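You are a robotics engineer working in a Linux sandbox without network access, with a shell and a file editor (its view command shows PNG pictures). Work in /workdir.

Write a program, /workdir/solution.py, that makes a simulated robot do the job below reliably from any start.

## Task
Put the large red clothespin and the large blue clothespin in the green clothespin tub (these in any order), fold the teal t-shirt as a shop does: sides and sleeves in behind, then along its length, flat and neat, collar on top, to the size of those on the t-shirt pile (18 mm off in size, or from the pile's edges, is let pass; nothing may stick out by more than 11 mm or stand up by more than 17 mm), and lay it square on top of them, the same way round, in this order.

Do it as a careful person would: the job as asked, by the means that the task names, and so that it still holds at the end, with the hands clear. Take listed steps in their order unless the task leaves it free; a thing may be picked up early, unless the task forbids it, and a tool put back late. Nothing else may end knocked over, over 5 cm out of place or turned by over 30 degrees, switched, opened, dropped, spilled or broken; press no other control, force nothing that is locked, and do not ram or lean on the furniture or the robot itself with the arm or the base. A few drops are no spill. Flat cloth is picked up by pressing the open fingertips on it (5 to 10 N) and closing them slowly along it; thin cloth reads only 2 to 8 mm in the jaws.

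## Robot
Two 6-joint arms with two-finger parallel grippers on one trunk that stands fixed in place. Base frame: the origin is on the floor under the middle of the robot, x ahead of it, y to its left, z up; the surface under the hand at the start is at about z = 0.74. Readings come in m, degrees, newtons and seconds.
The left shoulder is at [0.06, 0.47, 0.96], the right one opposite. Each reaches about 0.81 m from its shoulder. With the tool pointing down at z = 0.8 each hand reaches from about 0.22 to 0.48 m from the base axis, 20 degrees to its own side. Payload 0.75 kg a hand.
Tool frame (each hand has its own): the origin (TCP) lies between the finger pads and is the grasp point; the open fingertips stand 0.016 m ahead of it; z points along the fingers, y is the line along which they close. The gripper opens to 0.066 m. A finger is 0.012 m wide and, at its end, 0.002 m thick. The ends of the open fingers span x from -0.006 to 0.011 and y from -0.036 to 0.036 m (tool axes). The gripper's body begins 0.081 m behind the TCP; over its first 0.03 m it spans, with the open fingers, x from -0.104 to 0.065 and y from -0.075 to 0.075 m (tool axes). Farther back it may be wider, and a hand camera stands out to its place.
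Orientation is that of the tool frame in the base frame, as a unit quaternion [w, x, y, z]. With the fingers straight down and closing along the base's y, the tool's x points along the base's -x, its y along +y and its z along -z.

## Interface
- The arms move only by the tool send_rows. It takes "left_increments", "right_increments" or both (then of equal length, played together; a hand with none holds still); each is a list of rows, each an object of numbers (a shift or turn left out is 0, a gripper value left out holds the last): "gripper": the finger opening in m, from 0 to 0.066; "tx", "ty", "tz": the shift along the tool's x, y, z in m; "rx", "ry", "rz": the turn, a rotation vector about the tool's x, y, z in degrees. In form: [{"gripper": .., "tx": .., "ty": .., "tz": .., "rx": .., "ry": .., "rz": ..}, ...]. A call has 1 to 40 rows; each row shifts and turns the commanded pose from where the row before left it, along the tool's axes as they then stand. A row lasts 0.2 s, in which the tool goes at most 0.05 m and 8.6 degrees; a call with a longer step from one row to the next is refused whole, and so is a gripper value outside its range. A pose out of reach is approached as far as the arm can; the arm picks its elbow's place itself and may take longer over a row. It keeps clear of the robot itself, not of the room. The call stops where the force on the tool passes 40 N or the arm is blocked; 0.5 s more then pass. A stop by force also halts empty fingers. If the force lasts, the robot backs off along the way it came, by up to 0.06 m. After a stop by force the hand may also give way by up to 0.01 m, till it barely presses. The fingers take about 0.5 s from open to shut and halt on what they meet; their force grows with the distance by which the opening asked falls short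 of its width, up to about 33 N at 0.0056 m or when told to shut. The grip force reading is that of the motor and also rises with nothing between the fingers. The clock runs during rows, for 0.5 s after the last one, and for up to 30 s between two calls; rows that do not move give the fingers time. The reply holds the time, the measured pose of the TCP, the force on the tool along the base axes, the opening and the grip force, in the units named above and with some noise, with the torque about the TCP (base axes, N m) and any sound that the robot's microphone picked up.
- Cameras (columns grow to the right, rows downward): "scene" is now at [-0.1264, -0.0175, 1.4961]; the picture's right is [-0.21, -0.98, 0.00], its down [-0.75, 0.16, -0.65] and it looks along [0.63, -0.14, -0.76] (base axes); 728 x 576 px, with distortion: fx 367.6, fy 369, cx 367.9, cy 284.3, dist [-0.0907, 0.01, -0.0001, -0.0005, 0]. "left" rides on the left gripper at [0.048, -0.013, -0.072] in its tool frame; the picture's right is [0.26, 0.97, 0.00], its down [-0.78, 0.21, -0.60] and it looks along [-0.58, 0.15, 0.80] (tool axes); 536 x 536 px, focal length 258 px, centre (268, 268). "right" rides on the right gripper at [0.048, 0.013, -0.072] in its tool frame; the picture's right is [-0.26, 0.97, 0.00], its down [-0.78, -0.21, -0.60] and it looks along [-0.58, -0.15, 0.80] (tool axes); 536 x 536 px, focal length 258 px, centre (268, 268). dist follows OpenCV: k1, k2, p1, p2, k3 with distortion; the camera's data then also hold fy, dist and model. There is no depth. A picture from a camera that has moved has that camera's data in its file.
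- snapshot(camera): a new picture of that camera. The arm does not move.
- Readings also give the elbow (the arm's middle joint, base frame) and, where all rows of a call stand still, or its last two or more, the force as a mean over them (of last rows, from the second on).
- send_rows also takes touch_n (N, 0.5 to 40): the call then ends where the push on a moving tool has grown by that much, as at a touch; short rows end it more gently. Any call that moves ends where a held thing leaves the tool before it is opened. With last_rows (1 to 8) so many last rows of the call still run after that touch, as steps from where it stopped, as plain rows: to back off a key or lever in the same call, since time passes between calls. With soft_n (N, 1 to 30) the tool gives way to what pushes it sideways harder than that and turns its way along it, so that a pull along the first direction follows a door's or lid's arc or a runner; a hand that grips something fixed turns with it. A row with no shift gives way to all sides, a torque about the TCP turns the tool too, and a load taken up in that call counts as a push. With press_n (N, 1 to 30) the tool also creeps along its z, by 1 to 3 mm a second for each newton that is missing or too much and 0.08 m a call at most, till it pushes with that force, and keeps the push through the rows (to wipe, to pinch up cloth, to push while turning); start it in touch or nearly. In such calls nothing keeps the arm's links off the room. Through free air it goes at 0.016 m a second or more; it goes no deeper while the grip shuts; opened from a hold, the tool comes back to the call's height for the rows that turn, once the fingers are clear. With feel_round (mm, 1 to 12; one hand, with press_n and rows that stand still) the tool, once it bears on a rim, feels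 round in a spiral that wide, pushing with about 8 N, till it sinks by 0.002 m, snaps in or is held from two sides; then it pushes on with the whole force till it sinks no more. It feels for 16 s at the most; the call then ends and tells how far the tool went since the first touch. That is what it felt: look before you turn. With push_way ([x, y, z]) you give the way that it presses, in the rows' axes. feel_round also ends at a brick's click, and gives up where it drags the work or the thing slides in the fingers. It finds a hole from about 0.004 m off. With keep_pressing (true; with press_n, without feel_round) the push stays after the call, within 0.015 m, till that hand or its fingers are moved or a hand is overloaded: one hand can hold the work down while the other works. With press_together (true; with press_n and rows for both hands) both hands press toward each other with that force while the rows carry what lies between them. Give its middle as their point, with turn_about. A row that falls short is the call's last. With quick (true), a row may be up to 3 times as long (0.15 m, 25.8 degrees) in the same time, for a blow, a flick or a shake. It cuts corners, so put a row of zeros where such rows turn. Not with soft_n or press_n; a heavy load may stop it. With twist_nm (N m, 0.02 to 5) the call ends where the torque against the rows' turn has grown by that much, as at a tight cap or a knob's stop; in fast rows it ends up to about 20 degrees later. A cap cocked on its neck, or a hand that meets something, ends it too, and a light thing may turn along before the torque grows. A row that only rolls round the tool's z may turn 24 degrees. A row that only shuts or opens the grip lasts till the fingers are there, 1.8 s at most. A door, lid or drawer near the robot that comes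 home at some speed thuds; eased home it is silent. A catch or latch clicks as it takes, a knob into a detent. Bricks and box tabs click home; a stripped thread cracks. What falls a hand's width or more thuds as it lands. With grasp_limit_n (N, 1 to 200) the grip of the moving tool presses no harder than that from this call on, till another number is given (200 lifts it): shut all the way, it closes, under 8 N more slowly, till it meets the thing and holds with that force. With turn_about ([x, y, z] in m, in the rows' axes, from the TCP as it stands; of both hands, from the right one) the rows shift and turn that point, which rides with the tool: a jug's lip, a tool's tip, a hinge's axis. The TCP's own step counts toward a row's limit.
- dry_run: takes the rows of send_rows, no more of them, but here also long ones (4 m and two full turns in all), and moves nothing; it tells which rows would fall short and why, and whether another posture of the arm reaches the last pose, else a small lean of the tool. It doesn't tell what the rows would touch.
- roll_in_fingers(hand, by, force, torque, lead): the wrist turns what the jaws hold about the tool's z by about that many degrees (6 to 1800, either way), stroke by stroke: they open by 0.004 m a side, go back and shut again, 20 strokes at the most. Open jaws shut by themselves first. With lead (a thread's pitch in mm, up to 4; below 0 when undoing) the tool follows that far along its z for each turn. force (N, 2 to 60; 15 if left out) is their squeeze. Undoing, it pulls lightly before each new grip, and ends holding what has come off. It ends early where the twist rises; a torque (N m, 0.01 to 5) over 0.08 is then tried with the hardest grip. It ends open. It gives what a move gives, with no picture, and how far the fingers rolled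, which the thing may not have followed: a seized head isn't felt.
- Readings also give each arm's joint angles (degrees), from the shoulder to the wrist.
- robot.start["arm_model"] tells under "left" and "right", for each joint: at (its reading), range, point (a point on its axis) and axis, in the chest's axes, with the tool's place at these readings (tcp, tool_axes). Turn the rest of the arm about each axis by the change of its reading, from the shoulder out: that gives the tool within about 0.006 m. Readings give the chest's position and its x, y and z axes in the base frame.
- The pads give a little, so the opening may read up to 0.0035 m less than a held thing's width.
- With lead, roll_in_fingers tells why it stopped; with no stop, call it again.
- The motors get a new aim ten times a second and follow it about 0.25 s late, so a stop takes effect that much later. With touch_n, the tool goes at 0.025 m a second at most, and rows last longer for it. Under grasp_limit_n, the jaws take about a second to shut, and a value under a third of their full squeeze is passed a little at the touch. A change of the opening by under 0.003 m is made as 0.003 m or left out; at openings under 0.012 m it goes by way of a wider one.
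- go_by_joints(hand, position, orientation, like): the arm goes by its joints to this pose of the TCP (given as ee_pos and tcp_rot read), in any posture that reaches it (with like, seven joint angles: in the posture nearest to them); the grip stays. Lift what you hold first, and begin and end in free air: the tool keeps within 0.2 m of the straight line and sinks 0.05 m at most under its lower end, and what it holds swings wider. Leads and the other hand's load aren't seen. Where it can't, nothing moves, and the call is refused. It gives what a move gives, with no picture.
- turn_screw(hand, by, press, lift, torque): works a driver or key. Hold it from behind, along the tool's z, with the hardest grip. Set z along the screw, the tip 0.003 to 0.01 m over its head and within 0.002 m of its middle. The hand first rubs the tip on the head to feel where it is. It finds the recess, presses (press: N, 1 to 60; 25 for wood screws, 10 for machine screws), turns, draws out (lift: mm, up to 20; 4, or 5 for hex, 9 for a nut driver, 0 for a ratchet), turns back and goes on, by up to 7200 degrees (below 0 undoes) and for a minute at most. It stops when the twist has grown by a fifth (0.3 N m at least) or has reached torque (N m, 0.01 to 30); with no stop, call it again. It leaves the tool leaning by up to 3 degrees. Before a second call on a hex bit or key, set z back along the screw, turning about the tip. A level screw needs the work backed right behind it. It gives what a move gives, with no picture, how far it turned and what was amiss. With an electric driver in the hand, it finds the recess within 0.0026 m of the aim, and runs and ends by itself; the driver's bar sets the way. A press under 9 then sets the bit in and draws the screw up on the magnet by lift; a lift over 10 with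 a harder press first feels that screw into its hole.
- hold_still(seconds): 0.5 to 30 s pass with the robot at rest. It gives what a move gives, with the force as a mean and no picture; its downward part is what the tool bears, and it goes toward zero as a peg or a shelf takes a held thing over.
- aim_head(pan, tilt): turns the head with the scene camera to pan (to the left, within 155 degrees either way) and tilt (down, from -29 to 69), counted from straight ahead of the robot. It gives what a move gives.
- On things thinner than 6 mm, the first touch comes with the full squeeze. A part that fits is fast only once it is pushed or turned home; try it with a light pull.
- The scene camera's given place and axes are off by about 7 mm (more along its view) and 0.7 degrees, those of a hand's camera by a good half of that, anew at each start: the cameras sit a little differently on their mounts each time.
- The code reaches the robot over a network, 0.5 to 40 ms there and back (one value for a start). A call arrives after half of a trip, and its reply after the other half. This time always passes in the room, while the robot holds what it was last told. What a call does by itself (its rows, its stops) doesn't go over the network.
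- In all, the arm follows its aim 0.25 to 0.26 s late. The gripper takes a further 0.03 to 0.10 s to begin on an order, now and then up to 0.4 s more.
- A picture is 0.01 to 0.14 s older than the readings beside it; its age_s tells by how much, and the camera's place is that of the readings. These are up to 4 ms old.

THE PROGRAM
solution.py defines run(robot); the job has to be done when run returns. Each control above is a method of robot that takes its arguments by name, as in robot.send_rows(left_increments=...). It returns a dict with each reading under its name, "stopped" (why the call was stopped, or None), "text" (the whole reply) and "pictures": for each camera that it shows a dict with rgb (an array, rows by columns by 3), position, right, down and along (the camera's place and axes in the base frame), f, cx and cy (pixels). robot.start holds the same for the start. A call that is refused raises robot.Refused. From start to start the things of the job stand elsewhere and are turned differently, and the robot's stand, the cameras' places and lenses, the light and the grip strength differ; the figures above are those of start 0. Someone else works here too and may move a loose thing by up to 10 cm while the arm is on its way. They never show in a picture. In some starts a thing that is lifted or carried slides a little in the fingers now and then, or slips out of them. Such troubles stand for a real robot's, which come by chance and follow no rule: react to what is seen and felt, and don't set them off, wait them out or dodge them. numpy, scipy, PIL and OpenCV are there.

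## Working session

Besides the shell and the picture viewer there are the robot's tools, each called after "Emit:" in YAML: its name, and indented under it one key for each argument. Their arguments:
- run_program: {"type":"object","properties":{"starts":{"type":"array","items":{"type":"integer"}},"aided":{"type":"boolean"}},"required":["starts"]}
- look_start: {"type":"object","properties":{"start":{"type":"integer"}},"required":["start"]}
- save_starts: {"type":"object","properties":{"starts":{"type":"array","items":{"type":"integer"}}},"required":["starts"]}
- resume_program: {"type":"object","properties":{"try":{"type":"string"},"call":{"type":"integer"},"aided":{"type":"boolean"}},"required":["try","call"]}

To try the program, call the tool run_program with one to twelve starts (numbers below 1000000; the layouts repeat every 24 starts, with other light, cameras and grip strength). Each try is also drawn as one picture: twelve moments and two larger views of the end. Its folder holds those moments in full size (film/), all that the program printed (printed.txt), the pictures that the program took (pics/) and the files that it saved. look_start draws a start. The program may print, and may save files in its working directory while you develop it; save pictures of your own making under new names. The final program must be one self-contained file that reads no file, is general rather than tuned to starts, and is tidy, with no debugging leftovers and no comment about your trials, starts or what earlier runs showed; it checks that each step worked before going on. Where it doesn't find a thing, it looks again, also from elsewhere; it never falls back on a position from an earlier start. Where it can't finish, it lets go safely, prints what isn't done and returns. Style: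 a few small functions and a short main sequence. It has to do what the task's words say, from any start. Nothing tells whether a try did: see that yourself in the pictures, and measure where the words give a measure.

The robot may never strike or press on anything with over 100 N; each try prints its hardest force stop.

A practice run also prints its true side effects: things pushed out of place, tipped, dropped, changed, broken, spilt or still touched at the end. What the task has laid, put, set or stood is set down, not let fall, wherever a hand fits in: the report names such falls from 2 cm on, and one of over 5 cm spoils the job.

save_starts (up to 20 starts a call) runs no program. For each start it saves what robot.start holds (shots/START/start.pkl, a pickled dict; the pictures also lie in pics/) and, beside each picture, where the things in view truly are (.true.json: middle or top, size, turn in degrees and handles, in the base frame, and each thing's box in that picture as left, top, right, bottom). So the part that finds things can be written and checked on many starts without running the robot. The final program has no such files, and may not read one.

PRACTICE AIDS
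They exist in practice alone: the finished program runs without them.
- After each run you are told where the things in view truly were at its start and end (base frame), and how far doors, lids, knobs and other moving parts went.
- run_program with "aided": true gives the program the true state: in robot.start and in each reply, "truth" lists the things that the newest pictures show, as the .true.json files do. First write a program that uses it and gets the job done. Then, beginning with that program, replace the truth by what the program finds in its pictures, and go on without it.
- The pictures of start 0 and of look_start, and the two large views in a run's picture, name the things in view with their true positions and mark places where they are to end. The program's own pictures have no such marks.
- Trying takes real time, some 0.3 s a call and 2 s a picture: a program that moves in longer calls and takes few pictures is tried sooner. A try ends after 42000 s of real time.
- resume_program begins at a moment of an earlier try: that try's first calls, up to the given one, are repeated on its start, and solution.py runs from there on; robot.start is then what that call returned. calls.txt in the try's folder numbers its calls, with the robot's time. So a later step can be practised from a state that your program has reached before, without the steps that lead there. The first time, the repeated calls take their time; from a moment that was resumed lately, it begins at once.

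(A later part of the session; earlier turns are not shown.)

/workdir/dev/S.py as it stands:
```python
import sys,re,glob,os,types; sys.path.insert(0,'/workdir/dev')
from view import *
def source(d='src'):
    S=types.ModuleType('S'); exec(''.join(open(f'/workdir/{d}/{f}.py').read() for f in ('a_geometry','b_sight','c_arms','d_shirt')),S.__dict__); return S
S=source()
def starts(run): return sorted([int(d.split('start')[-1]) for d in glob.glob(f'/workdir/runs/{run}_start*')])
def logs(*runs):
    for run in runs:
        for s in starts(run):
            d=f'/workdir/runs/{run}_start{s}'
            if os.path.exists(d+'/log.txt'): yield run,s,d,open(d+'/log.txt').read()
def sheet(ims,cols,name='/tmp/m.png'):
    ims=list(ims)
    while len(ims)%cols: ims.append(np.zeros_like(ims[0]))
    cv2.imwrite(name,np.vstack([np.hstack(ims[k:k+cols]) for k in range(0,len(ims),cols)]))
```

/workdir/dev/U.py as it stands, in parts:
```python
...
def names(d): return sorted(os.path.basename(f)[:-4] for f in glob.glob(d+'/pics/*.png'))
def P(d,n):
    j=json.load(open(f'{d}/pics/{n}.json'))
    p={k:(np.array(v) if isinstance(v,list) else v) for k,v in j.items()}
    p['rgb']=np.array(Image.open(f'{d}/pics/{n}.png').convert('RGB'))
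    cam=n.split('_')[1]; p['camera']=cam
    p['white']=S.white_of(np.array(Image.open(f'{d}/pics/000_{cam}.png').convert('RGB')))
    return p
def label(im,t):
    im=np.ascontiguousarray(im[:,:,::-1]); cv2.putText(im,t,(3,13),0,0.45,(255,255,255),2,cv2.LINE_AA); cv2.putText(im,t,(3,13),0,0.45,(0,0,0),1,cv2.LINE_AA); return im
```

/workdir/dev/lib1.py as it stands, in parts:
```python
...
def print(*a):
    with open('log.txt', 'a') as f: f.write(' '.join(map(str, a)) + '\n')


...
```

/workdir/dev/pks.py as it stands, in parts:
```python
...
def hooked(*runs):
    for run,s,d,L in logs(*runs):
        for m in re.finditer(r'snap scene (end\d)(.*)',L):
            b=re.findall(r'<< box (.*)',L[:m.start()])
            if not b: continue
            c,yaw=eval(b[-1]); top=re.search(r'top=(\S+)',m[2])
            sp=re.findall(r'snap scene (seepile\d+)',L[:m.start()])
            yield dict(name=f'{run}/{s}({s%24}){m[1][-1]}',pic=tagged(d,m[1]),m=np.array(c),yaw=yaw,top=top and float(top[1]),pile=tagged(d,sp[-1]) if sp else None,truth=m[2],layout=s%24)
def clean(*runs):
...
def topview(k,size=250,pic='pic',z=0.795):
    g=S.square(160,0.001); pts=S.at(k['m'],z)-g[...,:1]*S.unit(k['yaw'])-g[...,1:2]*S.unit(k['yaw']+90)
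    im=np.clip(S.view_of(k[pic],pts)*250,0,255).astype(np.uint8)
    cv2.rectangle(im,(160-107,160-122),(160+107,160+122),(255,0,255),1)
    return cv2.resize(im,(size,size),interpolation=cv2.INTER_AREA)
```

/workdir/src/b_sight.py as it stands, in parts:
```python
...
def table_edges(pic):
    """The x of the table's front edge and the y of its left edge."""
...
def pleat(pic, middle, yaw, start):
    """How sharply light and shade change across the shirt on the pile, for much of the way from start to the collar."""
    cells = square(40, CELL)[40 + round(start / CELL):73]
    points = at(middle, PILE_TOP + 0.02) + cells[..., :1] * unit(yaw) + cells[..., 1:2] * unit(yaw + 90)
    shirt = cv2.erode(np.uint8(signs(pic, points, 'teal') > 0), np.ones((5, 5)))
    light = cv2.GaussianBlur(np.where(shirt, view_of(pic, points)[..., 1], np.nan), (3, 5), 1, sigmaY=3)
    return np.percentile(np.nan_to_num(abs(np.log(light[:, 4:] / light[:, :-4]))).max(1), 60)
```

```bash
cd /workdir; cat src/b_sight.py
```

```text
# ---------------------------------------------------------------- pictures

def white_of(rgb):
    least = rgb.min(2)
    return np.median(rgb[least >= np.percentile(least, 95)], axis=0).astype(np.float32)


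def project(pic, points):
    rays = np.asarray(points, float) - pic['position']
    depth = np.maximum(rays @ pic['along'], 1e-3)
    x, y = rays @ pic['right'] / depth, rays @ pic['down'] / depth
    k1, k2, p1, p2, k3 = pic.get('dist', np.zeros(5))
    r2 = np.minimum(x * x + y * y, 4.0)
    gain = 1 + r2 * (k1 + r2 * (k2 + r2 * k3))
    x, y = x * gain + 2 * p1 * x * y + p2 * (r2 + 2 * x * x), y * gain + 2 * p2 * x * y + p1 * (r2 + 2 * y * y)
    return np.stack([pic['cx'] + pic['f'] * x, pic['cy'] + pic.get('fy', pic['f']) * y], -1)


def view_of(pic, points):
    """The white-balanced colours that the picture shows at a grid of points."""
    pixels = project(pic, points).astype(np.float32)
    return cv2.remap(pic['rgb'].astype(np.float32) / pic['white'], pixels[..., 0], pixels[..., 1], cv2.INTER_LINEAR)


def square(half, step):
    steps = np.arange(-half, half + 1) * step
    return np.stack(np.meshgrid(steps, steps, [0.0], indexing='ij'), -1)[:, :, 0]


def signs(pic, points, colour):
    """1 where the points have this colour, -1 where they show the bare table and 0 where something else is seen."""
    low, high, least = COLOURS[colour]
    hue, sat, val = cv2.split(cv2.cvtColor(cv2.GaussianBlur(view_of(pic, points), (0, 0), 0.8), cv2.COLOR_RGB2HSV))
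    coloured = ((hue - low) % 360 < high - low) & (sat > least) & (val > 0.08)
    return np.where(coloured, 1, -1 * ((val > 0.3) & (sat <= least))).astype(np.float32)


def table_edges(pic):
    """The x of the table's front edge and the y of its left edge."""
    view = view_of(pic, GRID + UP * TABLE)
    white = (view.min(2) > 0.6) & (view.min(2) > 0.8 * view.max(2))
    front = np.argmax(white[:, abs(GRID[0, :, 1] + 0.1) < 0.4].mean(1) > 0.3)
    left = np.flatnonzero(white[front + 10:front + 200].mean(0) > 0.3).max(initial=0)
    return GRID[front, 0, 0], GRID[0, left, 1]


def footprint(pic, colour, points):
    """The signs of a rigid thing's colour, with its gaps filled and its height taken out."""
    _, width, *heights = THINGS[colour]
    size = int(width / 2 / CELL)
    brush = cv2.getStructuringElement(cv2.MORPH_ELLIPSE, (2 * size + 1,) * 2)

    def filled(layer):
        closed = cv2.morphologyEx(np.pad(np.uint8(layer > 0), size), cv2.MORPH_CLOSE, brush, borderValue=0)
        return np.where(closed[size:-size, size:-size], 1, layer)

    return np.minimum(*(filled(signs(pic, points + UP * z, colour)) for z in heights))


def beyond(cells, colour, yaw):
    """How far the cells lie outside a rigid thing that stands in their middle."""
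    length, width = THINGS[colour][:2]
    return np.maximum(abs(cells @ unit(yaw)) - length / 2, abs(cells @ unit(yaw + 90)) - width / 2)


def locate(pic, colour, points, least=0.4):
    """Middle and yaw of the rigid thing of this colour, or None: a rectangle is fitted to what is seen of it."""
    seen = footprint(pic, colour, points)

    def fit(yaw):
        out = beyond(square(45, CELL), colour, yaw)
        inside, around = (np.float32(band / band.sum()) for band in (abs(out + 0.006) < 0.006, abs(out - 0.006) < 0.006))
        score = cv2.filter2D(seen, -1, inside - around, borderType=cv2.BORDER_CONSTANT)
        score *= cv2.filter2D(seen.clip(0), -1, inside) > 0.15
        return score.max() / 2, yaw, score.argmax()

    rough = max(map(fit, range(-90, 90, 12)))[1]
    score, yaw, cell = max(map(fit, range(rough - 8, rough + 9, 2)))
    return (points.reshape(-1, 3)[cell], yaw) if score > least else None


def in_tub(pic, tub, colour):
    cells = square(50, CELL)
    return (signs(pic, at(tub[0], 0.756) + cells, colour)[beyond(cells, 'green', tub[1]) < -0.004] > 0).sum() > 50


def offset(scene, close, point, colour):
    """How far from its place in the scene picture a hand's camera finds what lies round this point."""
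    wide, narrow = signs(scene, point + square(65, 0.001), colour), signs(close, point + square(40, 0.001), colour)
    weight = np.exp(-(square(40, 1) ** 2).sum(2) / 1250).astype(np.float32)
    score = cv2.matchTemplate(cv2.GaussianBlur(wide, (0, 0), 2), narrow * weight, cv2.TM_CCORR)
    score /= (abs(narrow) * weight).sum() + 1
    best = (score - 1e-4 * (square(25, 1) ** 2).sum(2)).argmax()
    return -square(25, 0.001).reshape(-1, 3)[best] * (score.flat[best] > 0.7)


def mount_error(pic, pose, opening):
    """How far a hand's camera sits from its given place, told from where it sees the open fingertips."""
    rgb = cv2.GaussianBlur(pic['rgb'].astype(np.float32), (0, 0), 1.0) / white_of(pic['rgb'])
    dark = ((rgb.max(2) < 0.36) & (np.ptp(rgb, axis=2) < 0.06)).astype(np.uint8)
    labels = cv2.connectedComponents(cv2.morphologyEx(dark, cv2.MORPH_OPEN, np.ones((3, 3))))[1]
    rows, columns = np.nonzero(np.isin(labels, labels[400][labels[400] > 0]))
    if not len(rows):
        return np.zeros(3)
    terms, shifts = [], []
    for side in (-1, 1):
        end = pose[:3] + rot(pose).apply([0.0066, side * (opening / 2 + 0.0011), 0.016])
        pixel = project(pic, end)
        score = np.where(np.hypot(columns - pixel[0], rows - pixel[1]) < 35, -rows - side * 0.6 * columns, -1e4)
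        apex = score > score.max() - 1.5
        terms += [[-pic['f'], 0, pixel[0] - pic['cx']], [0, -pic['f'], pixel[1] - pic['cy']]]
        shifts += list(([columns[apex].mean(), rows[apex].mean()] - pixel) * ((end - pic['position']) @ pic['along']))
    error, misfit = np.linalg.lstsq(terms, shifts, rcond=None)[:2]
    return error if misfit[0] < 0.16 else np.zeros(3)


def tips_aside(pic, middle, angle, opening):
    """How far along this angle from their given middle a camera sees the two dark stalks of open fingertips."""
    cells = square(60, 0.001)[38:103]
    light = np.minimum(view_of(pic, middle + cells[..., :1] * UP + cells[..., 1:2] * unit(angle)).max(2), 0.4)
    stalks = (np.minimum(light[:, :-10], light[:, 10:]) - light[:, 5:-5]).clip(0).sum(0, keepdims=True)
    stalks, gap = cv2.GaussianBlur(stalks, (0, 0), 2)[0], round(opening * 1000) + 2
    score = stalks[:-gap] + stalks[gap:]
    return (score.argmax() - (len(score) - 1) / 2) / 1000


def horizon_tilt(pic):
    """By how many degrees the table's far edge seems to rise to the left, as a hand's camera sees it from low down."""
    def sharpness(tilt):
        axes = Rot.from_euler('x', tilt, degrees=True).apply(np.eye(3)[::-1])
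        table = (signs(pic, pic['position'] + [1, 0, -0.1] + square(60, 0.004) @ axes, 'teal') < 0).mean(1)
        return (table[:-2] - table[2:]).max() - 0.002 * abs(tilt)

    return max(np.arange(-6, 6.5, 0.5), key=sharpness)


# ---------------------------------------------------------------- the shirt's outline

def cloth(pic, z=TABLE + 0.004, colour='teal', points=GRID):
    """The outline of the largest cloth of this colour, taken to lie at this height."""
    mask = (signs(pic, points + UP * z, colour) > 0).astype(np.uint8)
    line = max(cv2.findContours(mask, cv2.RETR_EXTERNAL, cv2.CHAIN_APPROX_NONE)[0], key=cv2.contourArea, default=[])
    need(len(line) > 100, f'the {colour} t-shirt is not seen')
    return points[line[:, 0, 1], line[:, 0, 0]]


def box(outline, about=0):
    """Middle and yaw of the rectangle round a folded shirt whose collar points about this way."""
    middle, _, angle = cv2.minAreaRect(outline[:, :2].astype(np.float32))
    return at(middle, 0), near_angle(angle, about, 90)


def area(outline):
    return cv2.contourArea(outline[:, :2].astype(np.float32))


def tip(outline, angle, depth=0.01):
    along = outline @ unit(angle)
    return outline[along > along.max() - depth].mean(0)


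def inward(point, outline, by):
    way = outline.mean(0) - point
    return point + way / np.linalg.norm(way, axis=-1, keepdims=True) * by


def ends(outline, origin, angle, aside):
    """Where a line along this angle, so far to the left of the origin, enters and leaves the outline."""
    off = abs((outline - origin) @ unit(angle + 90) - aside)
    along = (outline[off < off.min() + 0.005] - origin) @ unit(angle)
    return along.min(), along.max()


def hem_angle(outline):
    """The direction from hem to collar and how badly the outline's end there fits an open hem."""
    tree = cKDTree(outline)
    shape = np.array([(0, v) for v in np.linspace(-1, 1, 11)] + [(u, v) for u in np.linspace(0.03, 0.15, 5) for v in (-1, 1)])

    def misfit(angle):
        u, v = unit(angle), unit(angle + 90)
        start = np.percentile(outline @ u, 5)
        across = outline[outline @ u < start + 0.1] @ v
        origin = u * start + v * (across.max() + across.min()) / 2
        return min(tree.query(origin + shape[:, :1] * u + shape[:, 1:] * v * half)[0].mean() + doubt
                   for half, doubt in ((0.168, 0), (0.152, 0.0028)))

    angle = min(range(-270, 90, 3), key=misfit)
    return angle, misfit(angle)


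def side_line(outline, angle, side, low=0.04, high=0.19):
    """The hem end and the direction of the shirt's left (1) or right (-1) edge, as seen from the hem."""
    limits = angle - 9, angle + 9
    for _ in range(3):
        u, v = outline @ unit(angle), outline @ unit(angle + 90)
        start = np.percentile(u, 6)
        band = (u > start + low) & (u < start + high)
        need(band.any(), 'the t-shirt has no straight edge')
        band &= side * (v - (v[band].max() + v[band].min()) / 2) > 0
        angle = np.clip(angle + np.degrees(np.polyfit(u[band], v[band], 1)[0]), *limits)
    return unit(angle) * np.percentile(outline @ unit(angle), 6) + unit(angle + 90) * np.median(outline[band] @ unit(angle + 90)), angle


def collar(outline, origin, angle):
    """The middle between the collar's two points, or None where they do not stand out."""
    u, v = unit(angle), unit(angle + 90)
    end = outline[(outline - origin) @ u > SHIRT_LENGTH - 0.045]
    for aside in (0, -0.018, 0.018):
        sides = [end[abs((end - origin) @ v - aside - s * 0.055) < 0.03] for s in (1, -1)]
        if all(map(len, sides)):
            a, b = (tip(side, angle, 0.003) for side in sides)
            middle = (a + b) / 2
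            notch = (middle - origin) @ u - ends(outline, origin, angle, (middle - origin) @ v)[1]
            if 0.085 < apart(a, b) < 0.13 and notch > 0.005 and abs((a - b) @ u) < 0.025:
                return middle


def front_rib(pic, neck, angle):
    """How much darker than the chest the arc is, nearly all along, on which the collar's rib lies on the front."""
    arc = np.radians(np.arange(-50, 81, 5))[:, None]
    radii = np.r_[-5:0, 1:6] * 0.002

    def contrast(depth, aside):
        u, v = -(depth + radii) * np.cos(arc), aside * np.cos(arc) + (0.064 + radii) * np.sin(arc)
        grey = view_of(pic, at(neck, TABLE + 0.005) + u[..., None] * unit(angle) + v[..., None] * unit(angle + 90))[..., 1]
        return np.percentile(1 - grey[:, :5].mean(1) / grey[:, 5:].mean(1), 25)

    return max(contrast(depth, aside) for depth in np.arange(0.057, 0.088, 0.003) for aside in np.linspace(-0.008, 0.008, 5))


def pleat(pic, middle, yaw, start):
    """How sharply light and shade change across the shirt on the pile, for much of the way from start to the collar."""
    cells = square(40, CELL)[40 + round(start / CELL):73]
    points = at(middle, PILE_TOP + 0.02) + cells[..., :1] * unit(yaw) + cells[..., 1:2] * unit(yaw + 90)
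    shirt = cv2.erode(np.uint8(signs(pic, points, 'teal') > 0), np.ones((5, 5)))
    light = cv2.GaussianBlur(np.where(shirt, view_of(pic, points)[..., 1], np.nan), (3, 5), 1, sigmaY=3)
    return np.percentile(np.nan_to_num(abs(np.log(light[:, 4:] / light[:, :-4]))).max(1), 60)
```

```bash
cd /workdir; for d in runs/035_* runs/036_*; do echo "$d $(tail -1 $d/calls.txt | cut -c1-60) first=$(stat -c %y $(ls -tr $d/pics/* | head -1) | cut -c12-19) last=$(stat -c %y $d/film.png | cut -c12-19)"; done; cat dev/tl.py; cat dev/fin.py; cat dev/U.py; cat dev/pks.py
```

```text
runs/035_start200 151 319.2 s snapshot first=00:00:00 last=00:00:00
runs/035_start201 152 337.9 s snapshot first=00:00:00 last=00:00:00
runs/035_start202 148 335.7 s snapshot first=00:00:00 last=00:00:00
runs/035_start203 141 319.0 s snapshot first=00:00:00 last=00:00:00
runs/035_start204 153 338.3 s snapshot first=00:00:00 last=00:00:00
runs/035_start205 131 278.3 s snapshot first=00:00:00 last=00:00:00
runs/035_start206 485 1127.5 s snapshot first=00:00:00 last=00:00:00
runs/035_start207 276 560.9 s snapshot first=00:00:00 last=00:00:00
runs/035_start208 136 299.1 s snapshot first=00:00:00 last=00:00:00
runs/035_start209 133 298.1 s snapshot first=00:00:00 last=00:00:00
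runs/035_start210 149 331.3 s snapshot first=00:00:00 last=00:00:00
runs/035_start211 175 393.9 s snapshot first=00:00:00 last=00:00:00
runs/036_start172 301 677.5 s snapshot first=00:00:00 last=00:00:00
runs/036_start174 278 613.1 s snapshot first=00:00:00 last=00:00:00
runs/036_start175 285 665.6 s snapshot first=00:00:00 last=00:00:00
runs/036_start179 279 658.2 s snapshot first=00:00:00 last=00:00:00
runs/036_start180 261 557.8 s snapshot first=00:00:00 last=00:00:00
runs/036_start181 289 643.6 s snapshot first=00:00:00 last=00:00:00
runs/036_start182 251 565.7 s snapshot first=00:00:00 last=00:00:00
runs/036_start183 342 781.8 s snapshot first=00:00:00 last=00:00:00
runs/036_start184 280 633.2 s snapshot first=00:00:00 last=00:00:00
runs/036_start188 271 579.1 s snapshot first=00:00:00 last=00:00:00
runs/036_start189 303 716.1 s snapshot first=00:00:00 last=00:00:00
runs/036_start190 285 595.3 s snapshot first=00:00:00 last=00:00:00
"""tl.py run start [from]: all scene pictures as top views"""
from U import *
d=f'/workdir/runs/{sys.argv[1]}_start{sys.argv[2]}'
lo=sys.argv[3] if len(sys.argv)>3 else '000'; hi=sys.argv[4] if len(sys.argv)>4 else '999'
ns=[n for n in names(d) if 'scene' in n and lo<n<hi]
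cols=6 if len(ns)<=42 else 9
sheet([label(ortho(P(d,n),0.75,0.15,0.85,-0.6,0.5,0.0042 if cols==6 else 0.006),n[:3]) for n in ns],cols)
"""fin.py RUN: final packets (top view at the check, side view) of unhooked runs"""
from U import *
run=sys.argv[1]; ims=[]
sel=[int(a) for a in sys.argv[2:]] or starts(run)
for s in sel:
    d=f'/workdir/runs/{run}_start{s}'; ns=names(d)
    i=max(k for k,n in enumerate(ns) if n.endswith('right'))
    side,chk=P(d,ns[i]),P(d,ns[i+1])
    o=S.cloth(chk,S.PILE_TOP+0.014); m,yaw=S.box(o,17)
    cells=S.square(160,0.001)[::-1,::-1]
    pts=S.at(m,S.PILE_TOP+0.014)+cells[...,:1]*S.unit(yaw)+cells[...,1:2]*S.unit(yaw+90)
    uv=S.project(chk,pts).astype(np.float32)
    top=cv2.remap(chk['rgb'],uv[...,0],uv[...,1],cv2.INTER_CUBIC)
    top=np.clip(top*1.25,0,255).astype(np.uint8)
    cv2.rectangle(top,(160-107,160-122),(160+107,160+122),(255,0,255),1)
    ims.append(label(cv2.resize(top,(375,375)),f'{s} {ns[i+1]}'))
    im=side['rgb'][::-1,::-1][200:536,0:536]
    ims.append(label(cv2.resize(np.clip(im*1.4,0,255).astype(np.uint8),(375,375)),f'{s} {ns[i]}'))
sheet(ims,4)
"""helpers for unhooked runs"""
import sys,glob,os,json; sys.path.insert(0,'/workdir/dev')
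from S import *
from PIL import Image
def names(d): return sorted(os.path.basename(f)[:-4] for f in glob.glob(d+'/pics/*.png'))
def P(d,n):
    j=json.load(open(f'{d}/pics/{n}.json'))
    p={k:(np.array(v) if isinstance(v,list) else v) for k,v in j.items()}
    p['rgb']=np.array(Image.open(f'{d}/pics/{n}.png').convert('RGB'))
    cam=n.split('_')[1]; p['camera']=cam
    p['white']=S.white_of(np.array(Image.open(f'{d}/pics/000_{cam}.png').convert('RGB')))
    return p
def label(im,t):
    im=np.ascontiguousarray(im[:,:,::-1]); cv2.putText(im,t,(3,13),0,0.45,(255,255,255),2,cv2.LINE_AA); cv2.putText(im,t,(3,13),0,0.45,(0,0,0),1,cv2.LINE_AA); return im
"""collects packets: (name, scene pic, pile middle, yaw, side pic, true top, pile pic)"""
from U import *
def hooked(*runs):
    for run,s,d,L in logs(*runs):
        for m in re.finditer(r'snap scene (end\d)(.*)',L):
            b=re.findall(r'<< box (.*)',L[:m.start()])
            if not b: continue
            c,yaw=eval(b[-1]); top=re.search(r'top=(\S+)',m[2])
            sp=re.findall(r'snap scene (seepile\d+)',L[:m.start()])
            yield dict(name=f'{run}/{s}({s%24}){m[1][-1]}',pic=tagged(d,m[1]),m=np.array(c),yaw=yaw,top=top and float(top[1]),pile=tagged(d,sp[-1]) if sp else None,truth=m[2],layout=s%24)
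def clean(*runs):
    for run in runs:
        for s in starts(run):
            d=f'/workdir/runs/{run}_start{s}'; ns=names(d); k=0
            for i,n in enumerate(ns):
                if not n.endswith('right') or n.startswith('000'): continue
                j=json.load(open(f'{d}/pics/{n}.json'))
                if not(ns[i-1].endswith('right') and j['position'][2]<0.93): continue
                # the pile picture precedes the first left+right pair before the drapes
                a=i-5
                while ns[a].endswith('scene'): a-=1
                pp=P(d,ns[a-2]); m,yaw=S.box(S.pile_outline(pp),17); k+=1
                yield dict(name=f'{run}/{s}({s%24}){k}',pic=P(d,ns[i+1]),m=m,yaw=yaw,top=None,pile=pp,side=P(d,n),layout=s%24)
def profiles(outline,yaw):
    """the four edge profiles (far, near, left, right) in the frame"""
    res=[]
    for t in (0,180,90,-90):
        a,b=outline@S.unit(yaw+t),outline@S.unit(yaw+t+90)
        mid,half=(b.max()+b.min())/2,np.ptp(b)/2
        res.append(np.array([a[abs(b-x)<0.003].max() for x in mid+np.linspace(-0.9,0.9,41)*half]))
    return np.array(res)
def topview(k,size=250,pic='pic',z=0.795):
    g=S.square(160,0.001); pts=S.at(k['m'],z)-g[...,:1]*S.unit(k['yaw'])-g[...,1:2]*S.unit(k['yaw']+90)
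    im=np.clip(S.view_of(k[pic],pts)*250,0,255).astype(np.uint8)
    cv2.rectangle(im,(160-107,160-122),(160+107,160+122),(255,0,255),1)
    return cv2.resize(im,(size,size),interpolation=cv2.INTER_AREA)
```

```bash
cd /workdir; sed -n 290,310p src/d_shirt.py; cat runs/036_start189/printed.txt | cut -c1-220 | head -120
```

```text
def edges(outline, origin, angle, stations):
    """How far to the left of a line the outline's right and left edges lie, at these distances along it."""
    return np.array([ends(outline, origin + unit(angle) * along, angle + 90, 0) for along in stations])


def strip_of(scene):
    """Outline, direction and cross-fold middle of the shirt with its sides folded in."""
    outline = cloth(scene, TABLE + 0.008)
    corners, angles = zip(*(side_line(outline, STRIP_ANGLE, side, 0.08, 0.36) for side in (1, -1)))
    origin, angle = np.mean(corners, 0), np.mean(angles)
    length = ((outline - origin) @ unit(angle)).max()
    need(length > SHIRT_LENGTH - 0.03 and np.ptp(outline @ unit(angle + 90)) < PILE_WIDTH + 0.018, 'the sides are not folded in')
    middle = origin + unit(angle) * (length / 2 + 0.005)
    return outline, angle, middle + unit(angle + 90) * (edges(outline, middle, angle, (-0.04, 0.04)).mean() - 0.002)


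def across_middle(angle, middle, pitch):
    """Both hands on the strip's cross fold, leaning apart to come close; the right one leans back by this pitch."""
    v = unit(angle + 90)
    for span in np.arange(GRIP_SPAN, 0.14, 0.004):
        poses = {h: straddling(h, at(middle, TABLE) + v * s * span / 2, angle, 38, pitch * (s < 0), (1, 12, 3)) for h, s in SIDE.items()}
```

```bash
cd /workdir/dev; cat > /tmp/q.py <<'E'
from pks import *
ks=list(hooked('036'))+list(clean('035'))
ims=[]
for k in sorted(ks,key=lambda k:k['layout']):
    d='/workdir/runs/%s_start%s'%(k['name'][:3],k['name'][4:k['name'].index('(')])
    n=[x for x in names(d) if 'scene' in x][1]
    fr,lf=S.table_edges(P(d,n))
    print(k['name'],np.round(k['m'][:2],3),round(k['yaw']),'front',round(fr,3),'left',round(lf,3),'pleat',round(S.pleat(k['pic'],k['m'],k['yaw'],-0.07),3),'top',k['top'])
    ims.append(label(topview(k,200),k['name']))
sheet(ims,8)
E
PYTHONPATH=.:$PYTHONPATH python3 /tmp/q.py
```

```text
036/172(4)1 [ 0.395 -0.229] 19 front 0.236 left 0.588 pleat 0.181 top 0.818
036/172(4)2 [ 0.396 -0.23 ] 19 front 0.236 left 0.588 pleat 0.191 top 0.823
036/174(6)1 [ 0.405 -0.234] 19 front 0.264 left 0.532 pleat 0.081 top 0.811
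036/174(6)2 [ 0.403 -0.238] 18 front 0.264 left 0.532 pleat 0.065 top 0.811
036/175(7)1 [ 0.413 -0.226] 16 front 0.254 left 0.57 pleat 0.078 top 0.81
036/175(7)2 [ 0.417 -0.23 ] 15 front 0.254 left 0.57 pleat 0.083 top 0.812
035/200(8)1 [ 0.421 -0.219] 15 front 0.264 left 0.484 pleat 0.067 top None
035/201(9)1 [ 0.387 -0.228] 22 front 0.214 left 0.488 pleat 0.07 top None
035/202(10)1 [ 0.403 -0.201] 16 front 0.222 left 0.692 pleat 0.089 top None
036/179(11)1 [ 0.409 -0.242] 22 front 0.22 left 0.474 pleat 0.089 top 0.82
036/179(11)2 [ 0.405 -0.239] 21 front 0.22 left 0.474 pleat 0.12 top 0.815
035/203(11)1 [ 0.406 -0.236] 21 front 0.234 left 0.472 pleat 0.055 top None
036/180(12)1 [ 0.38  -0.218] 24 front 0.212 left 0.618 pleat 0.103 top 0.81
035/204(12)1 [ 0.387 -0.233] 21 front 0.23 left 0.604 pleat 0.094 top None
036/181(13)1 [ 0.428 -0.225] 11 front 0.204 left 0.66 pleat 0.08 top 0.809
036/181(13)2 [ 0.418 -0.239] 15 front 0.204 left 0.66 pleat 0.07 top 0.811
035/205(13)1 [ 0.406 -0.215] 12 front 0.204 left 0.656 pleat 0.083 top None
036/182(14)1 [ 0.394 -0.238] 21 front 0.226 left 0.66 pleat 0.136 top 0.811
036/182(14)2 [ 0.403 -0.228] 18 front 0.226 left 0.66 pleat 0.119 top 0.812
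035/206(14)1 [ 0.387 -0.226] 21 front 0.21 left 0.632 pleat 0.077 top None
035/206(14)2 [ 0.383 -0.222] 20 front 0.21 left 0.632 pleat 0.076 top None
035/206(14)3 [ 0.387 -0.223] 19 front 0.21 left 0.632 pleat 0.07 top None
035/206(14)4 [ 0.387 -0.227] 19 front 0.21 left 0.632 pleat 0.057 top None
036/183(15)1 [ 0.405 -0.233] 17 front 0.23 left 0.676 pleat 0.274 top 0.82
036/183(15)2 [ 0.404 -0.222] 16 front 0.23 left 0.676 pleat 0.109 top 0.814
035/207(15)1 [ 0.414 -0.216] 17 front 0.23 left 0.682 pleat 0.175 top None
036/184(16)1 [ 0.416 -0.244] 15 front 0.236 left 0.58 pleat 0.07 top 0.811
036/184(16)2 [ 0.414 -0.232] 11 front 0.236 left 0.58 pleat 0.116 top 0.811
035/208(16)1 [ 0.391 -0.22 ] 16 front 0.21 left 0.566 pleat 0.085 top None
035/209(17)1 [ 0.416 -0.215] 15 front 0.266 left 0.622 pleat 0.07 top None
035/210(18)1 [ 0.417 -0.264] 17 front 0.22 left 0.374 pleat 0.062 top None
035/211(19)1 [ 0.409 -0.23 ] 17 front 0.26 left 0.458 pleat 0.065 top None
036/188(20)1 [ 0.408 -0.234] 21 front 0.228 left 0.5 pleat 0.066 top 0.81
036/189(21)1 [ 0.445 -0.228] 20 front 0.314 left 0.528 pleat 0.237 top 0.82
036/189(21)2 [ 0.426 -0.229] 8 front 0.314 left 0.528 pleat 0.287 top 0.816
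```

View /tmp/m.png

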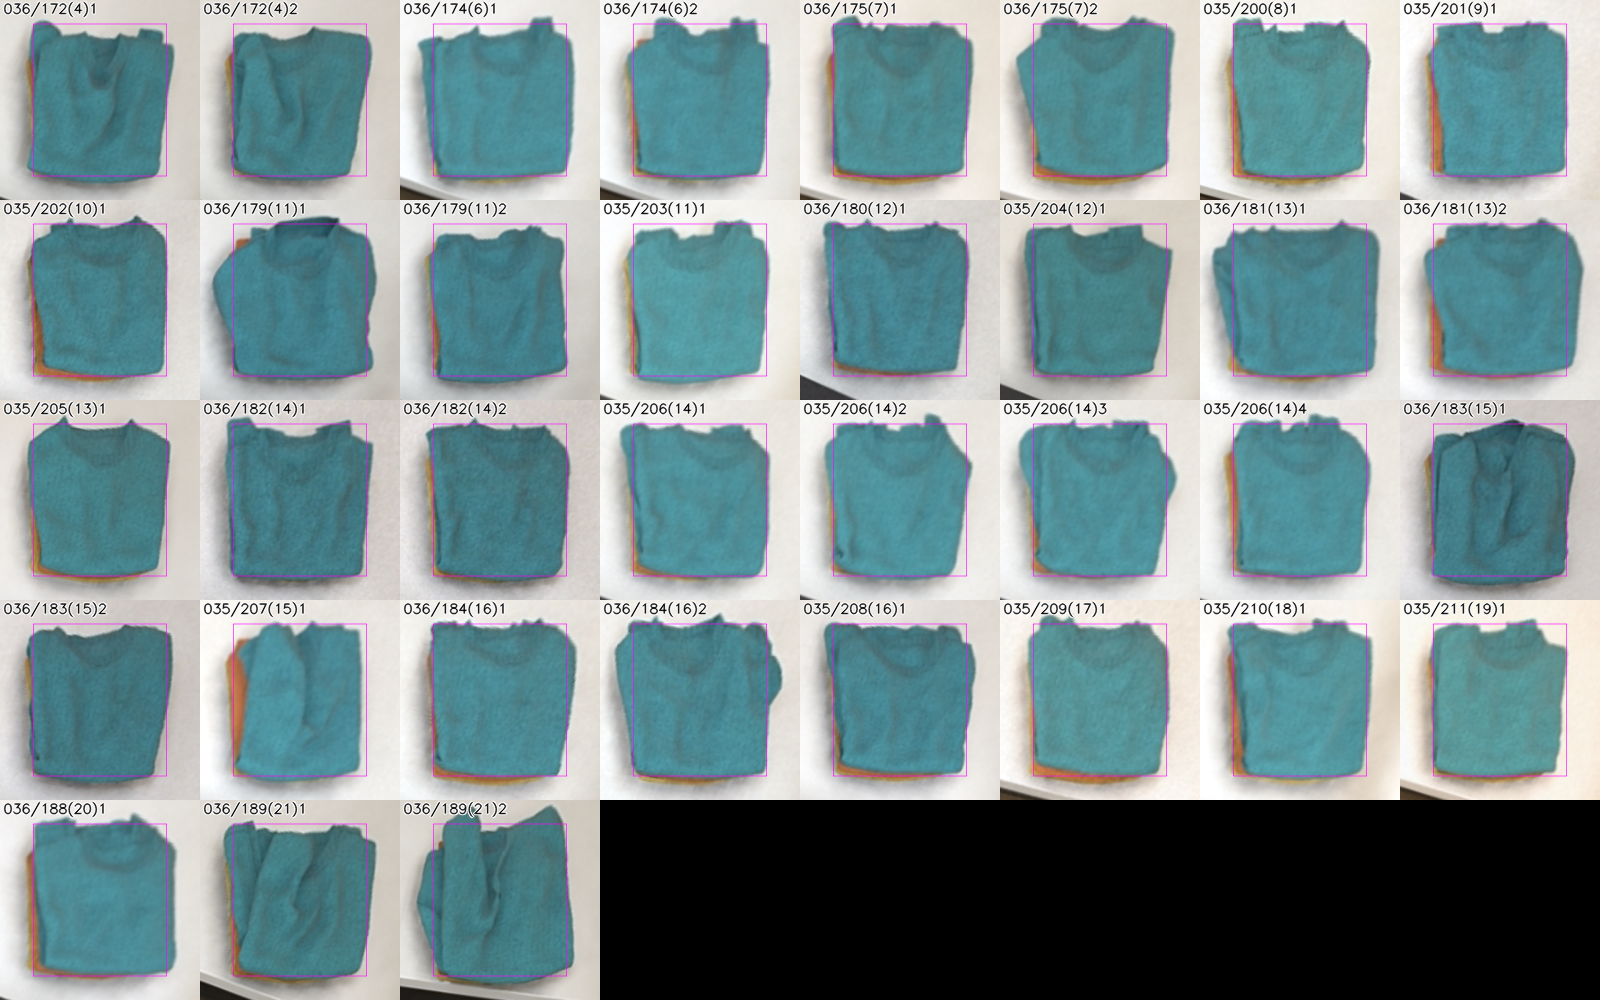

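Emit:
run_program:
  starts: [212,213,214,215,216,217,218,219,220,221,222,223]

```text
start 212: the program ran to its end; ended at 614 s after 274 calls; force stops 0; side effects: none; picture: runs/038_start212/film.png
truly, at the start (base frame, m): large red clothespin middle [0.285, 0.12, 0.748], turned -59.0 degrees; peg tub top [0.571, 0.119, 0.744], turned -115.0 degrees; large blue clothespin middle [0.381, 0.124, 0.748], turned -80.0 degrees; teal t-shirt middle [0.467, -0.245, 0.768], its own corners (two of the hem, then the upper outer ends) [[0.464, -0.288, 0.743], [0.406, -0.266, 0.741], [0.504, -0.108, 0.741], [0.499, -0.327, 0.745]], the middle of its top edge [0.517, -0.301, 0.742], 22% lying open; green clothespin tub middle [0.571, 0.119, 0.76], turned -115.0 degrees
truly, at the end (base frame, m): large red clothespin middle [0.56, 0.132, 0.752], turned -124.0 degrees; peg tub top [0.571, 0.131, 0.744], turned -114.0 degrees; large blue clothespin middle [0.592, 0.112, 0.752], turned -125.0 degrees; teal t-shirt middle [0.426, -0.558, 0.792], its own corners (two of the hem, then the upper outer ends) [[0.551, -0.59, 0.789], [0.524, -0.66, 0.789], [0.464, -0.603, 0.793], [0.428, -0.622, 0.804]], the middle of its top edge [0.521, -0.609, 0.801], 29% lying open; folded orange t-shirt middle [0.434, -0.553, 0.771], turned -126.0 degrees; folded yellow t-shirt middle [0.447, -0.557, 0.75], turned -126.0 degrees; red shop towel middle [0.623, 0.677, 0.758], its own corners [[0.579, 0.685, 0.741], [0.543, 0.618, 0.755], [0.661, 0.528, 0.742], [0.64, 0.804, 0.741]], 33% lying open

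start 213: the program ran to its end; ended at 599 s after 258 calls; force stops 0; side effects: none; picture: runs/038_start213/film.png
truly, at the start (base frame, m): large red clothespin middle [0.396, 0.128, 0.748], turned 42.0 degrees; peg tub top [0.639, 0.137, 0.744], turned -83.0 degrees; large blue clothespin middle [0.454, 0.251, 0.748], turned -148.0 degrees; teal t-shirt middle [0.517, -0.209, 0.768], its own corners (two of the hem, then the upper outer ends) [[0.53, -0.25, 0.743], [0.468, -0.25, 0.741], [0.503, -0.067, 0.741], [0.577, -0.274, 0.745]], the middle of its top edge [0.585, -0.242, 0.742], 22% lying open; green clothespin tub middle [0.639, 0.137, 0.76], turned -83.0 degrees
truly, at the end (base frame, m): large red clothespin middle [0.627, 0.131, 0.752], turned 92.0 degrees; peg tub top [0.633, 0.139, 0.744], turned -86.0 degrees; large blue clothespin middle [0.646, 0.13, 0.752], turned 89.0 degrees; teal t-shirt middle [0.615, -0.516, 0.792], its own corners (two of the hem, then the upper outer ends) [[0.747, -0.462, 0.79], [0.745, -0.56, 0.791], [0.693, -0.504, 0.787], [0.656, -0.558, 0.796]], the middle of its top edge [0.716, -0.494, 0.793], 28% lying open; folded orange t-shirt middle [0.617, -0.511, 0.771], turned -86.0 degrees; folded yellow t-shirt middle [0.629, -0.508, 0.75], turned -87.0 degrees

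start 214: the program ran to its end; ended at 343 s after 148 calls; force stops 0; side effects: none; picture: runs/038_start214/film.png
truly, at the start (base frame, m): large red clothespin middle [0.352, 0.091, 0.748], turned 68.0 degrees; peg tub top [0.577, 0.123, 0.744], turned -116.0 degrees; large blue clothespin middle [0.413, 0.048, 0.748], turned -93.0 degrees; teal t-shirt middle [0.437, -0.235, 0.768], its own corners (two of the hem, then the upper outer ends) [[0.447, -0.277, 0.743], [0.385, -0.274, 0.741], [0.432, -0.093, 0.741], [0.492, -0.304, 0.745]], the middle of its top edge [0.502, -0.273, 0.742], 22% lying open; green clothespin tub middle [0.577, 0.123, 0.76], turned -116.0 degrees
truly, at the end (base frame, m): large red clothespin middle [0.565, 0.136, 0.752], turned 72.0 degrees; peg tub top [0.577, 0.123, 0.744], turned -115.0 degrees; large blue clothespin middle [0.596, 0.121, 0.752], turned -115.0 degrees; teal t-shirt middle [0.429, -0.631, 0.792], its own corners (two of the hem, then the upper outer ends) [[0.566, -0.583, 0.792], [0.571, -0.698, 0.786], [0.472, -0.608, 0.788], [0.452, -0.69, 0.803]], the middle of its top edge [0.529, -0.655, 0.787], 28% lying open; folded orange t-shirt middle [0.442, -0.633, 0.771], turned -95.0 degrees; folded yellow t-shirt middle [0.452, -0.637, 0.75], turned -95.0 degrees; red shop towel middle [0.673, 0.626, 0.758], its own corners [[0.629, 0.635, 0.741], [0.593, 0.568, 0.755], [0.711, 0.477, 0.742], [0.691, 0.753, 0.741]], 33% lying open

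start 215: the program ran to its end; ended at 352 s after 152 calls; force stops 0; side effects: none; picture: runs/038_start215/film.png
truly, at the start (base frame, m): large red clothespin middle [0.294, 0.342, 0.748], turned 132.0 degrees; peg tub top [0.463, 0.253, 0.744], turned -93.0 degrees; large blue clothespin middle [0.272, 0.241, 0.748], turned -86.0 degrees; teal t-shirt middle [0.488, -0.028, 0.768], its own corners (two of the hem, then the upper outer ends) [[0.483, -0.071, 0.743], [0.426, -0.045, 0.741], [0.535, 0.107, 0.741], [0.515, -0.112, 0.745]], the middle of its top edge [0.535, -0.087, 0.742], 22% lying open; green clothespin tub middle [0.463, 0.253, 0.76], turned -93.0 degrees
truly, at the end (base frame, m): large red clothespin middle [0.453, 0.251, 0.752], turned 88.0 degrees; peg tub top [0.473, 0.245, 0.744], turned -98.0 degrees; large blue clothespin middle [0.484, 0.247, 0.752], turned -98.0 degrees; teal t-shirt middle [0.483, -0.487, 0.792], its own corners (two of the hem, then the upper outer ends) [[0.607, -0.414, 0.791], [0.599, -0.499, 0.79], [0.528, -0.454, 0.788], [0.541, -0.519, 0.798]], the middle of its top edge [0.587, -0.47, 0.786], 28% lying open; folded orange t-shirt middle [0.497, -0.488, 0.771], turned -80.0 degrees; folded yellow t-shirt middle [0.506, -0.481, 0.75], turned -81.0 degrees; green clothespin tub middle [0.473, 0.245, 0.76], turned -98.0 degrees

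start 216: the program ran to its end; ended at 596 s after 261 calls; force stops 0; side effects: none; picture: runs/038_start216/film.png
truly, at the start (base frame, m): large red clothespin middle [0.292, 0.067, 0.748], turned 167.0 degrees; peg tub top [0.553, 0.215, 0.744], turned -64.0 degrees; large blue clothespin middle [0.448, 0.064, 0.748], turned -96.0 degrees; teal t-shirt middle [0.483, -0.173, 0.768], its own corners (two of the hem, then the upper outer ends) [[0.485, -0.216, 0.743], [0.425, -0.2, 0.741], [0.506, -0.033, 0.741], [0.524, -0.251, 0.745]], the middle of its top edge [0.539, -0.223, 0.742], 22% lying open; green clothespin tub middle [0.553, 0.215, 0.76], turned -64.0 degrees
truly, at the end (base frame, m): large red clothespin middle [0.537, 0.203, 0.752], turned 112.0 degrees; peg tub top [0.555, 0.213, 0.744], turned -70.0 degrees; large blue clothespin middle [0.567, 0.219, 0.752], turned -73.0 degrees; teal t-shirt middle [0.481, -0.53, 0.794], its own corners (two of the hem, then the upper outer ends) [[0.616, -0.505, 0.78], [0.597, -0.588, 0.793], [0.536, -0.549, 0.793], [0.523, -0.561, 0.807]], the middle of its top edge [0.586, -0.535, 0.794], 27% lying open; folded orange t-shirt middle [0.487, -0.523, 0.771], turned -93.0 degrees; folded yellow t-shirt middle [0.495, -0.528, 0.75], turned -94.0 degrees; red shop towel middle [0.623, 0.676, 0.758], its own corners [[0.579, 0.685, 0.741], [0.543, 0.618, 0.755], [0.661, 0.527, 0.742], [0.641, 0.803, 0.741]], 33% lying open; green clothespin tub middle [0.555, 0.213, 0.76], turned -70.0 degrees

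start 217: the program ran to its end; ended at 304 s after 143 calls; force stops 0; side effects: none; picture: runs/038_start217/film.png
truly, at the start (base frame, m): large red clothespin middle [0.439, 0.055, 0.748], turned -58.0 degrees; peg tub top [0.531, 0.215, 0.744], turned -55.0 degrees; large blue clothespin middle [0.288, 0.086, 0.748], turned -112.0 degrees; teal t-shirt middle [0.479, -0.22, 0.768], its own corners (two of the hem, then the upper outer ends) [[0.495, -0.26, 0.743], [0.433, -0.265, 0.741], [0.455, -0.08, 0.741], [0.543, -0.28, 0.745]], the middle of its top edge [0.548, -0.249, 0.742], 22% lying open; green clothespin tub middle [0.531, 0.215, 0.76], turned -55.0 degrees
truly, at the end (base frame, m): large red clothespin middle [0.527, 0.201, 0.752], turned -66.0 degrees; peg tub top [0.541, 0.21, 0.744], turned -62.0 degrees; large blue clothespin middle [0.554, 0.219, 0.752], turned -64.0 degrees; teal t-shirt middle [0.503, -0.576, 0.792], its own corners (two of the hem, then the upper outer ends) [[0.562, -0.435, 0.792], [0.636, -0.549, 0.789], [0.524, -0.522, 0.787], [0.555, -0.586, 0.802]], the middle of its top edge [0.581, -0.502, 0.788], 29% lying open; folded orange t-shirt middle [0.502, -0.566, 0.771], turned -56.0 degrees; folded yellow t-shirt middle [0.508, -0.561, 0.75], turned -56.0 degrees; red shop towel middle [0.623, 0.676, 0.758], its own corners [[0.579, 0.685, 0.741], [0.543, 0.618, 0.755], [0.661, 0.527, 0.742], [0.641, 0.803, 0.741]], 33% lying open; green clothespin tub middle [0.541, 0.21, 0.76], turned -62.0 degrees

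start 218: the program ran to its end; ended at 345 s after 155 calls; force stops 0; side effects: none; picture: runs/038_start218/film.png
truly, at the start (base frame, m): large red clothespin middle [0.337, 0.084, 0.748], turned -100.0 degrees; peg tub top [0.615, 0.159, 0.744], turned -80.0 degrees; large blue clothespin middle [0.461, 0.142, 0.748], turned -122.0 degrees; teal t-shirt middle [0.473, -0.277, 0.768], its own corners (two of the hem, then the upper outer ends) [[0.467, -0.319, 0.743], [0.411, -0.292, 0.741], [0.523, -0.143, 0.741], [0.498, -0.361, 0.745]], the middle of its top edge [0.519, -0.337, 0.742], 22% lying open; green clothespin tub middle [0.615, 0.159, 0.76], turned -80.0 degrees
truly, at the end (base frame, m): large red clothespin middle [0.611, 0.152, 0.752], turned -67.0 degrees; peg tub top [0.616, 0.157, 0.744], turned -72.0 degrees; large blue clothespin middle [0.643, 0.152, 0.752], turned -67.0 degrees; teal t-shirt middle [0.483, -0.689, 0.792], its own corners (two of the hem, then the upper outer ends) [[0.598, -0.622, 0.782], [0.629, -0.712, 0.782], [0.534, -0.684, 0.786], [0.538, -0.708, 0.795]], the middle of its top edge [0.586, -0.659, 0.789], 29% lying open; folded orange t-shirt middle [0.483, -0.688, 0.771], turned -74.0 degrees; folded yellow t-shirt middle [0.494, -0.68, 0.75], turned -74.0 degrees; red shop towel middle [0.673, 0.627, 0.758], its own corners [[0.629, 0.635, 0.741], [0.593, 0.568, 0.755], [0.711, 0.478, 0.742], [0.69, 0.754, 0.741]], 33% lying open

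start 219: the program ran to its end; ended at 854 s after 367 calls; force stops 0; side effects: none; picture: runs/038_start219/film.png
truly, at the start (base frame, m): large red clothespin middle [0.242, 0.277, 0.748], turned 79.0 degrees; peg tub top [0.46, 0.087, 0.744], turned -106.0 degrees; large blue clothespin middle [0.314, 0.074, 0.748], turned -57.0 degrees; teal t-shirt middle [0.303, -0.172, 0.768], its own corners (two of the hem, then the upper outer ends) [[0.307, -0.215, 0.743], [0.246, -0.203, 0.741], [0.317, -0.031, 0.741], [0.348, -0.248, 0.745]], the middle of its top edge [0.362, -0.219, 0.742], 22% lying open; green clothespin tub middle [0.46, 0.087, 0.76], turned -106.0 degrees
truly, at the end (base frame, m): large red clothespin middle [0.467, 0.087, 0.752], turned 77.0 degrees; peg tub top [0.47, 0.085, 0.744], turned -103.0 degrees; large blue clothespin middle [0.485, 0.084, 0.752], turned -98.0 degrees; teal t-shirt middle [0.43, -0.523, 0.792], its own corners (two of the hem, then the upper outer ends) [[0.553, -0.446, 0.794], [0.557, -0.547, 0.797], [0.472, -0.512, 0.789], [0.474, -0.565, 0.795]], the middle of its top edge [0.543, -0.53, 0.796], 28% lying open; folded orange t-shirt middle [0.434, -0.517, 0.771], turned -86.0 degrees; folded yellow t-shirt middle [0.45, -0.513, 0.75], turned -86.0 degrees; red shop towel middle [0.523, 0.677, 0.758], its own corners [[0.479, 0.685, 0.741], [0.443, 0.618, 0.755], [0.561, 0.528, 0.742], [0.54, 0.804, 0.741]], 33% lying open

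start 220: the program ran to its end; ended at 1639 s after 707 calls; force stops 1, the hardest at 48 N; side effects: none; picture: runs/038_start220/film.png
truly, at the start (base frame, m): large red clothespin middle [0.302, 0.197, 0.748], turned -70.0 degrees; peg tub top [0.554, 0.219, 0.744], turned -124.0 degrees; large blue clothespin middle [0.381, 0.116, 0.748], turned -107.0 degrees; teal t-shirt middle [0.47, -0.106, 0.768], its own corners (two of the hem, then the upper outer ends) [[0.484, -0.146, 0.743], [0.422, -0.149, 0.741], [0.45, 0.035, 0.741], [0.532, -0.168, 0.745]], the middle of its top edge [0.538, -0.137, 0.742], 22% lying open; green clothespin tub middle [0.554, 0.219, 0.76], turned -124.0 degrees
truly, at the end (base frame, m): large red clothespin middle [0.576, 0.184, 0.752], turned 49.0 degrees; peg tub top [0.556, 0.212, 0.744], turned -128.0 degrees; large blue clothespin middle [0.541, 0.213, 0.752], turned 53.0 degrees; teal t-shirt middle [0.436, -0.491, 0.794], its own corners (two of the hem, then the upper outer ends) [[0.536, -0.44, 0.783], [0.557, -0.505, 0.791], [0.514, -0.488, 0.795], [0.488, -0.499, 0.795]], the middle of its top edge [0.547, -0.446, 0.794], 28% lying open; folded orange t-shirt middle [0.44, -0.493, 0.771], turned -74.0 degrees; folded yellow t-shirt middle [0.475, -0.472, 0.75], turned -72.0 degrees; red shop towel middle [0.623, 0.727, 0.758], its own corners [[0.579, 0.735, 0.741], [0.543, 0.668, 0.755], [0.661, 0.578, 0.742], [0.64, 0.854, 0.741]], 33% lying open; green clothespin tub middle [0.556, 0.212, 0.76], turned -128.0 degrees
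Not done: the t-shirt (a crease stands up from the t-shirt)

start 221: the program ran to its end; ended at 302 s after 139 calls; force stops 0; side effects: none; picture: runs/038_start221/film.png
truly, at the start (base frame, m): large red clothespin middle [0.282, 0.29, 0.748], turned 41.0 degrees; peg tub top [0.544, 0.256, 0.744], turned -117.0 degrees; large blue clothespin middle [0.383, 0.234, 0.748], turned 91.0 degrees; teal t-shirt middle [0.474, -0.177, 0.768], its own corners (two of the hem, then the upper outer ends) [[0.494, -0.216, 0.743], [0.433, -0.227, 0.741], [0.435, -0.04, 0.741], [0.544, -0.231, 0.745]], the middle of its top edge [0.546, -0.199, 0.742], 22% lying open; green clothespin tub middle [0.544, 0.256, 0.76], turned -117.0 degrees
truly, at the end (base frame, m): large red clothespin middle [0.588, 0.242, 0.752], turned 71.0 degrees; peg tub top [0.564, 0.258, 0.744], turned -106.0 degrees; large blue clothespin middle [0.546, 0.262, 0.752], turned -107.0 degrees; teal t-shirt middle [0.493, -0.492, 0.791], its own corners (two of the hem, then the upper outer ends) [[0.61, -0.428, 0.782], [0.619, -0.551, 0.788], [0.538, -0.474, 0.791], [0.546, -0.517, 0.794]], the middle of its top edge [0.607, -0.485, 0.789], 29% lying open; folded orange t-shirt middle [0.489, -0.489, 0.771], turned -87.0 degrees; folded yellow t-shirt middle [0.502, -0.486, 0.75], turned -88.0 degrees; green clothespin tub middle [0.564, 0.258, 0.76], turned -106.0 degrees; red shop towel middle [0.623, 0.726, 0.758], its own corners [[0.579, 0.735, 0.741], [0.543, 0.668, 0.755], [0.661, 0.577, 0.742], [0.641, 0.853, 0.741]], 33% lying open

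start 222: the program ran to its end; ended at 334 s after 151 calls; force stops 0; side effects: none; picture: runs/038_start222/film.png
truly, at the start (base frame, m): large red clothespin middle [0.328, 0.131, 0.748], turned -88.0 degrees; peg tub top [0.586, 0.096, 0.744], turned -123.0 degrees; large blue clothespin middle [0.397, 0.207, 0.748], turned 88.0 degrees; teal t-shirt middle [0.536, -0.2, 0.768], its own corners (two of the hem, then the upper outer ends) [[0.551, -0.24, 0.743], [0.489, -0.244, 0.741], [0.513, -0.059, 0.741], [0.599, -0.261, 0.745]], the middle of its top edge [0.605, -0.23, 0.742], 22% lying open; green clothespin tub middle [0.586, 0.096, 0.76], turned -123.0 degrees
truly, at the end (base frame, m): large red clothespin middle [0.595, 0.094, 0.752], turned -127.0 degrees; peg tub top [0.601, 0.078, 0.744], turned -126.0 degrees; large blue clothespin middle [0.631, 0.075, 0.752], turned 64.0 degrees; teal t-shirt middle [0.531, -0.604, 0.793], its own corners (two of the hem, then the upper outer ends) [[0.638, -0.519, 0.785], [0.649, -0.594, 0.795], [0.564, -0.564, 0.792], [0.592, -0.631, 0.805]], the middle of its top edge [0.629, -0.551, 0.801], 27% lying open; folded orange t-shirt middle [0.533, -0.6, 0.771], turned -66.0 degrees; folded yellow t-shirt middle [0.541, -0.596, 0.75], turned -66.0 degrees; red shop towel middle [0.673, 0.676, 0.758], its own corners [[0.629, 0.685, 0.741], [0.593, 0.618, 0.755], [0.711, 0.527, 0.742], [0.691, 0.803, 0.741]], 33% lying open

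start 223: the program ran to its end; ended at 342 s after 154 calls; force stops 0; side effects: none; picture: runs/038_start223/film.png
truly, at the start (base frame, m): large red clothespin middle [0.332, 0.145, 0.748], turned -72.0 degrees; peg tub top [0.534, 0.153, 0.744], turned -73.0 degrees; large blue clothespin middle [0.422, 0.123, 0.748], turned -74.0 degrees; teal t-shirt middle [0.521, -0.183, 0.768], its own corners (two of the hem, then the upper outer ends) [[0.517, -0.226, 0.743], [0.46, -0.202, 0.741], [0.564, -0.047, 0.741], [0.551, -0.266, 0.745]], the middle of its top edge [0.57, -0.241, 0.742], 22% lying open; green clothespin tub middle [0.534, 0.153, 0.76], turned -73.0 degrees
truly, at the end (base frame, m): large red clothespin middle [0.528, 0.146, 0.752], turned -76.0 degrees; peg tub top [0.54, 0.15, 0.744], turned -75.0 degrees; large blue clothespin middle [0.556, 0.156, 0.752], turned -74.0 degrees; teal t-shirt middle [0.561, -0.579, 0.792], its own corners (two of the hem, then the upper outer ends) [[0.667, -0.497, 0.79], [0.702, -0.592, 0.795], [0.602, -0.534, 0.789], [0.606, -0.597, 0.798]], the middle of its top edge [0.661, -0.529, 0.788], 28% lying open; folded orange t-shirt middle [0.571, -0.575, 0.771], turned -75.0 degrees; folded yellow t-shirt middle [0.58, -0.568, 0.75], turned -75.0 degrees
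```

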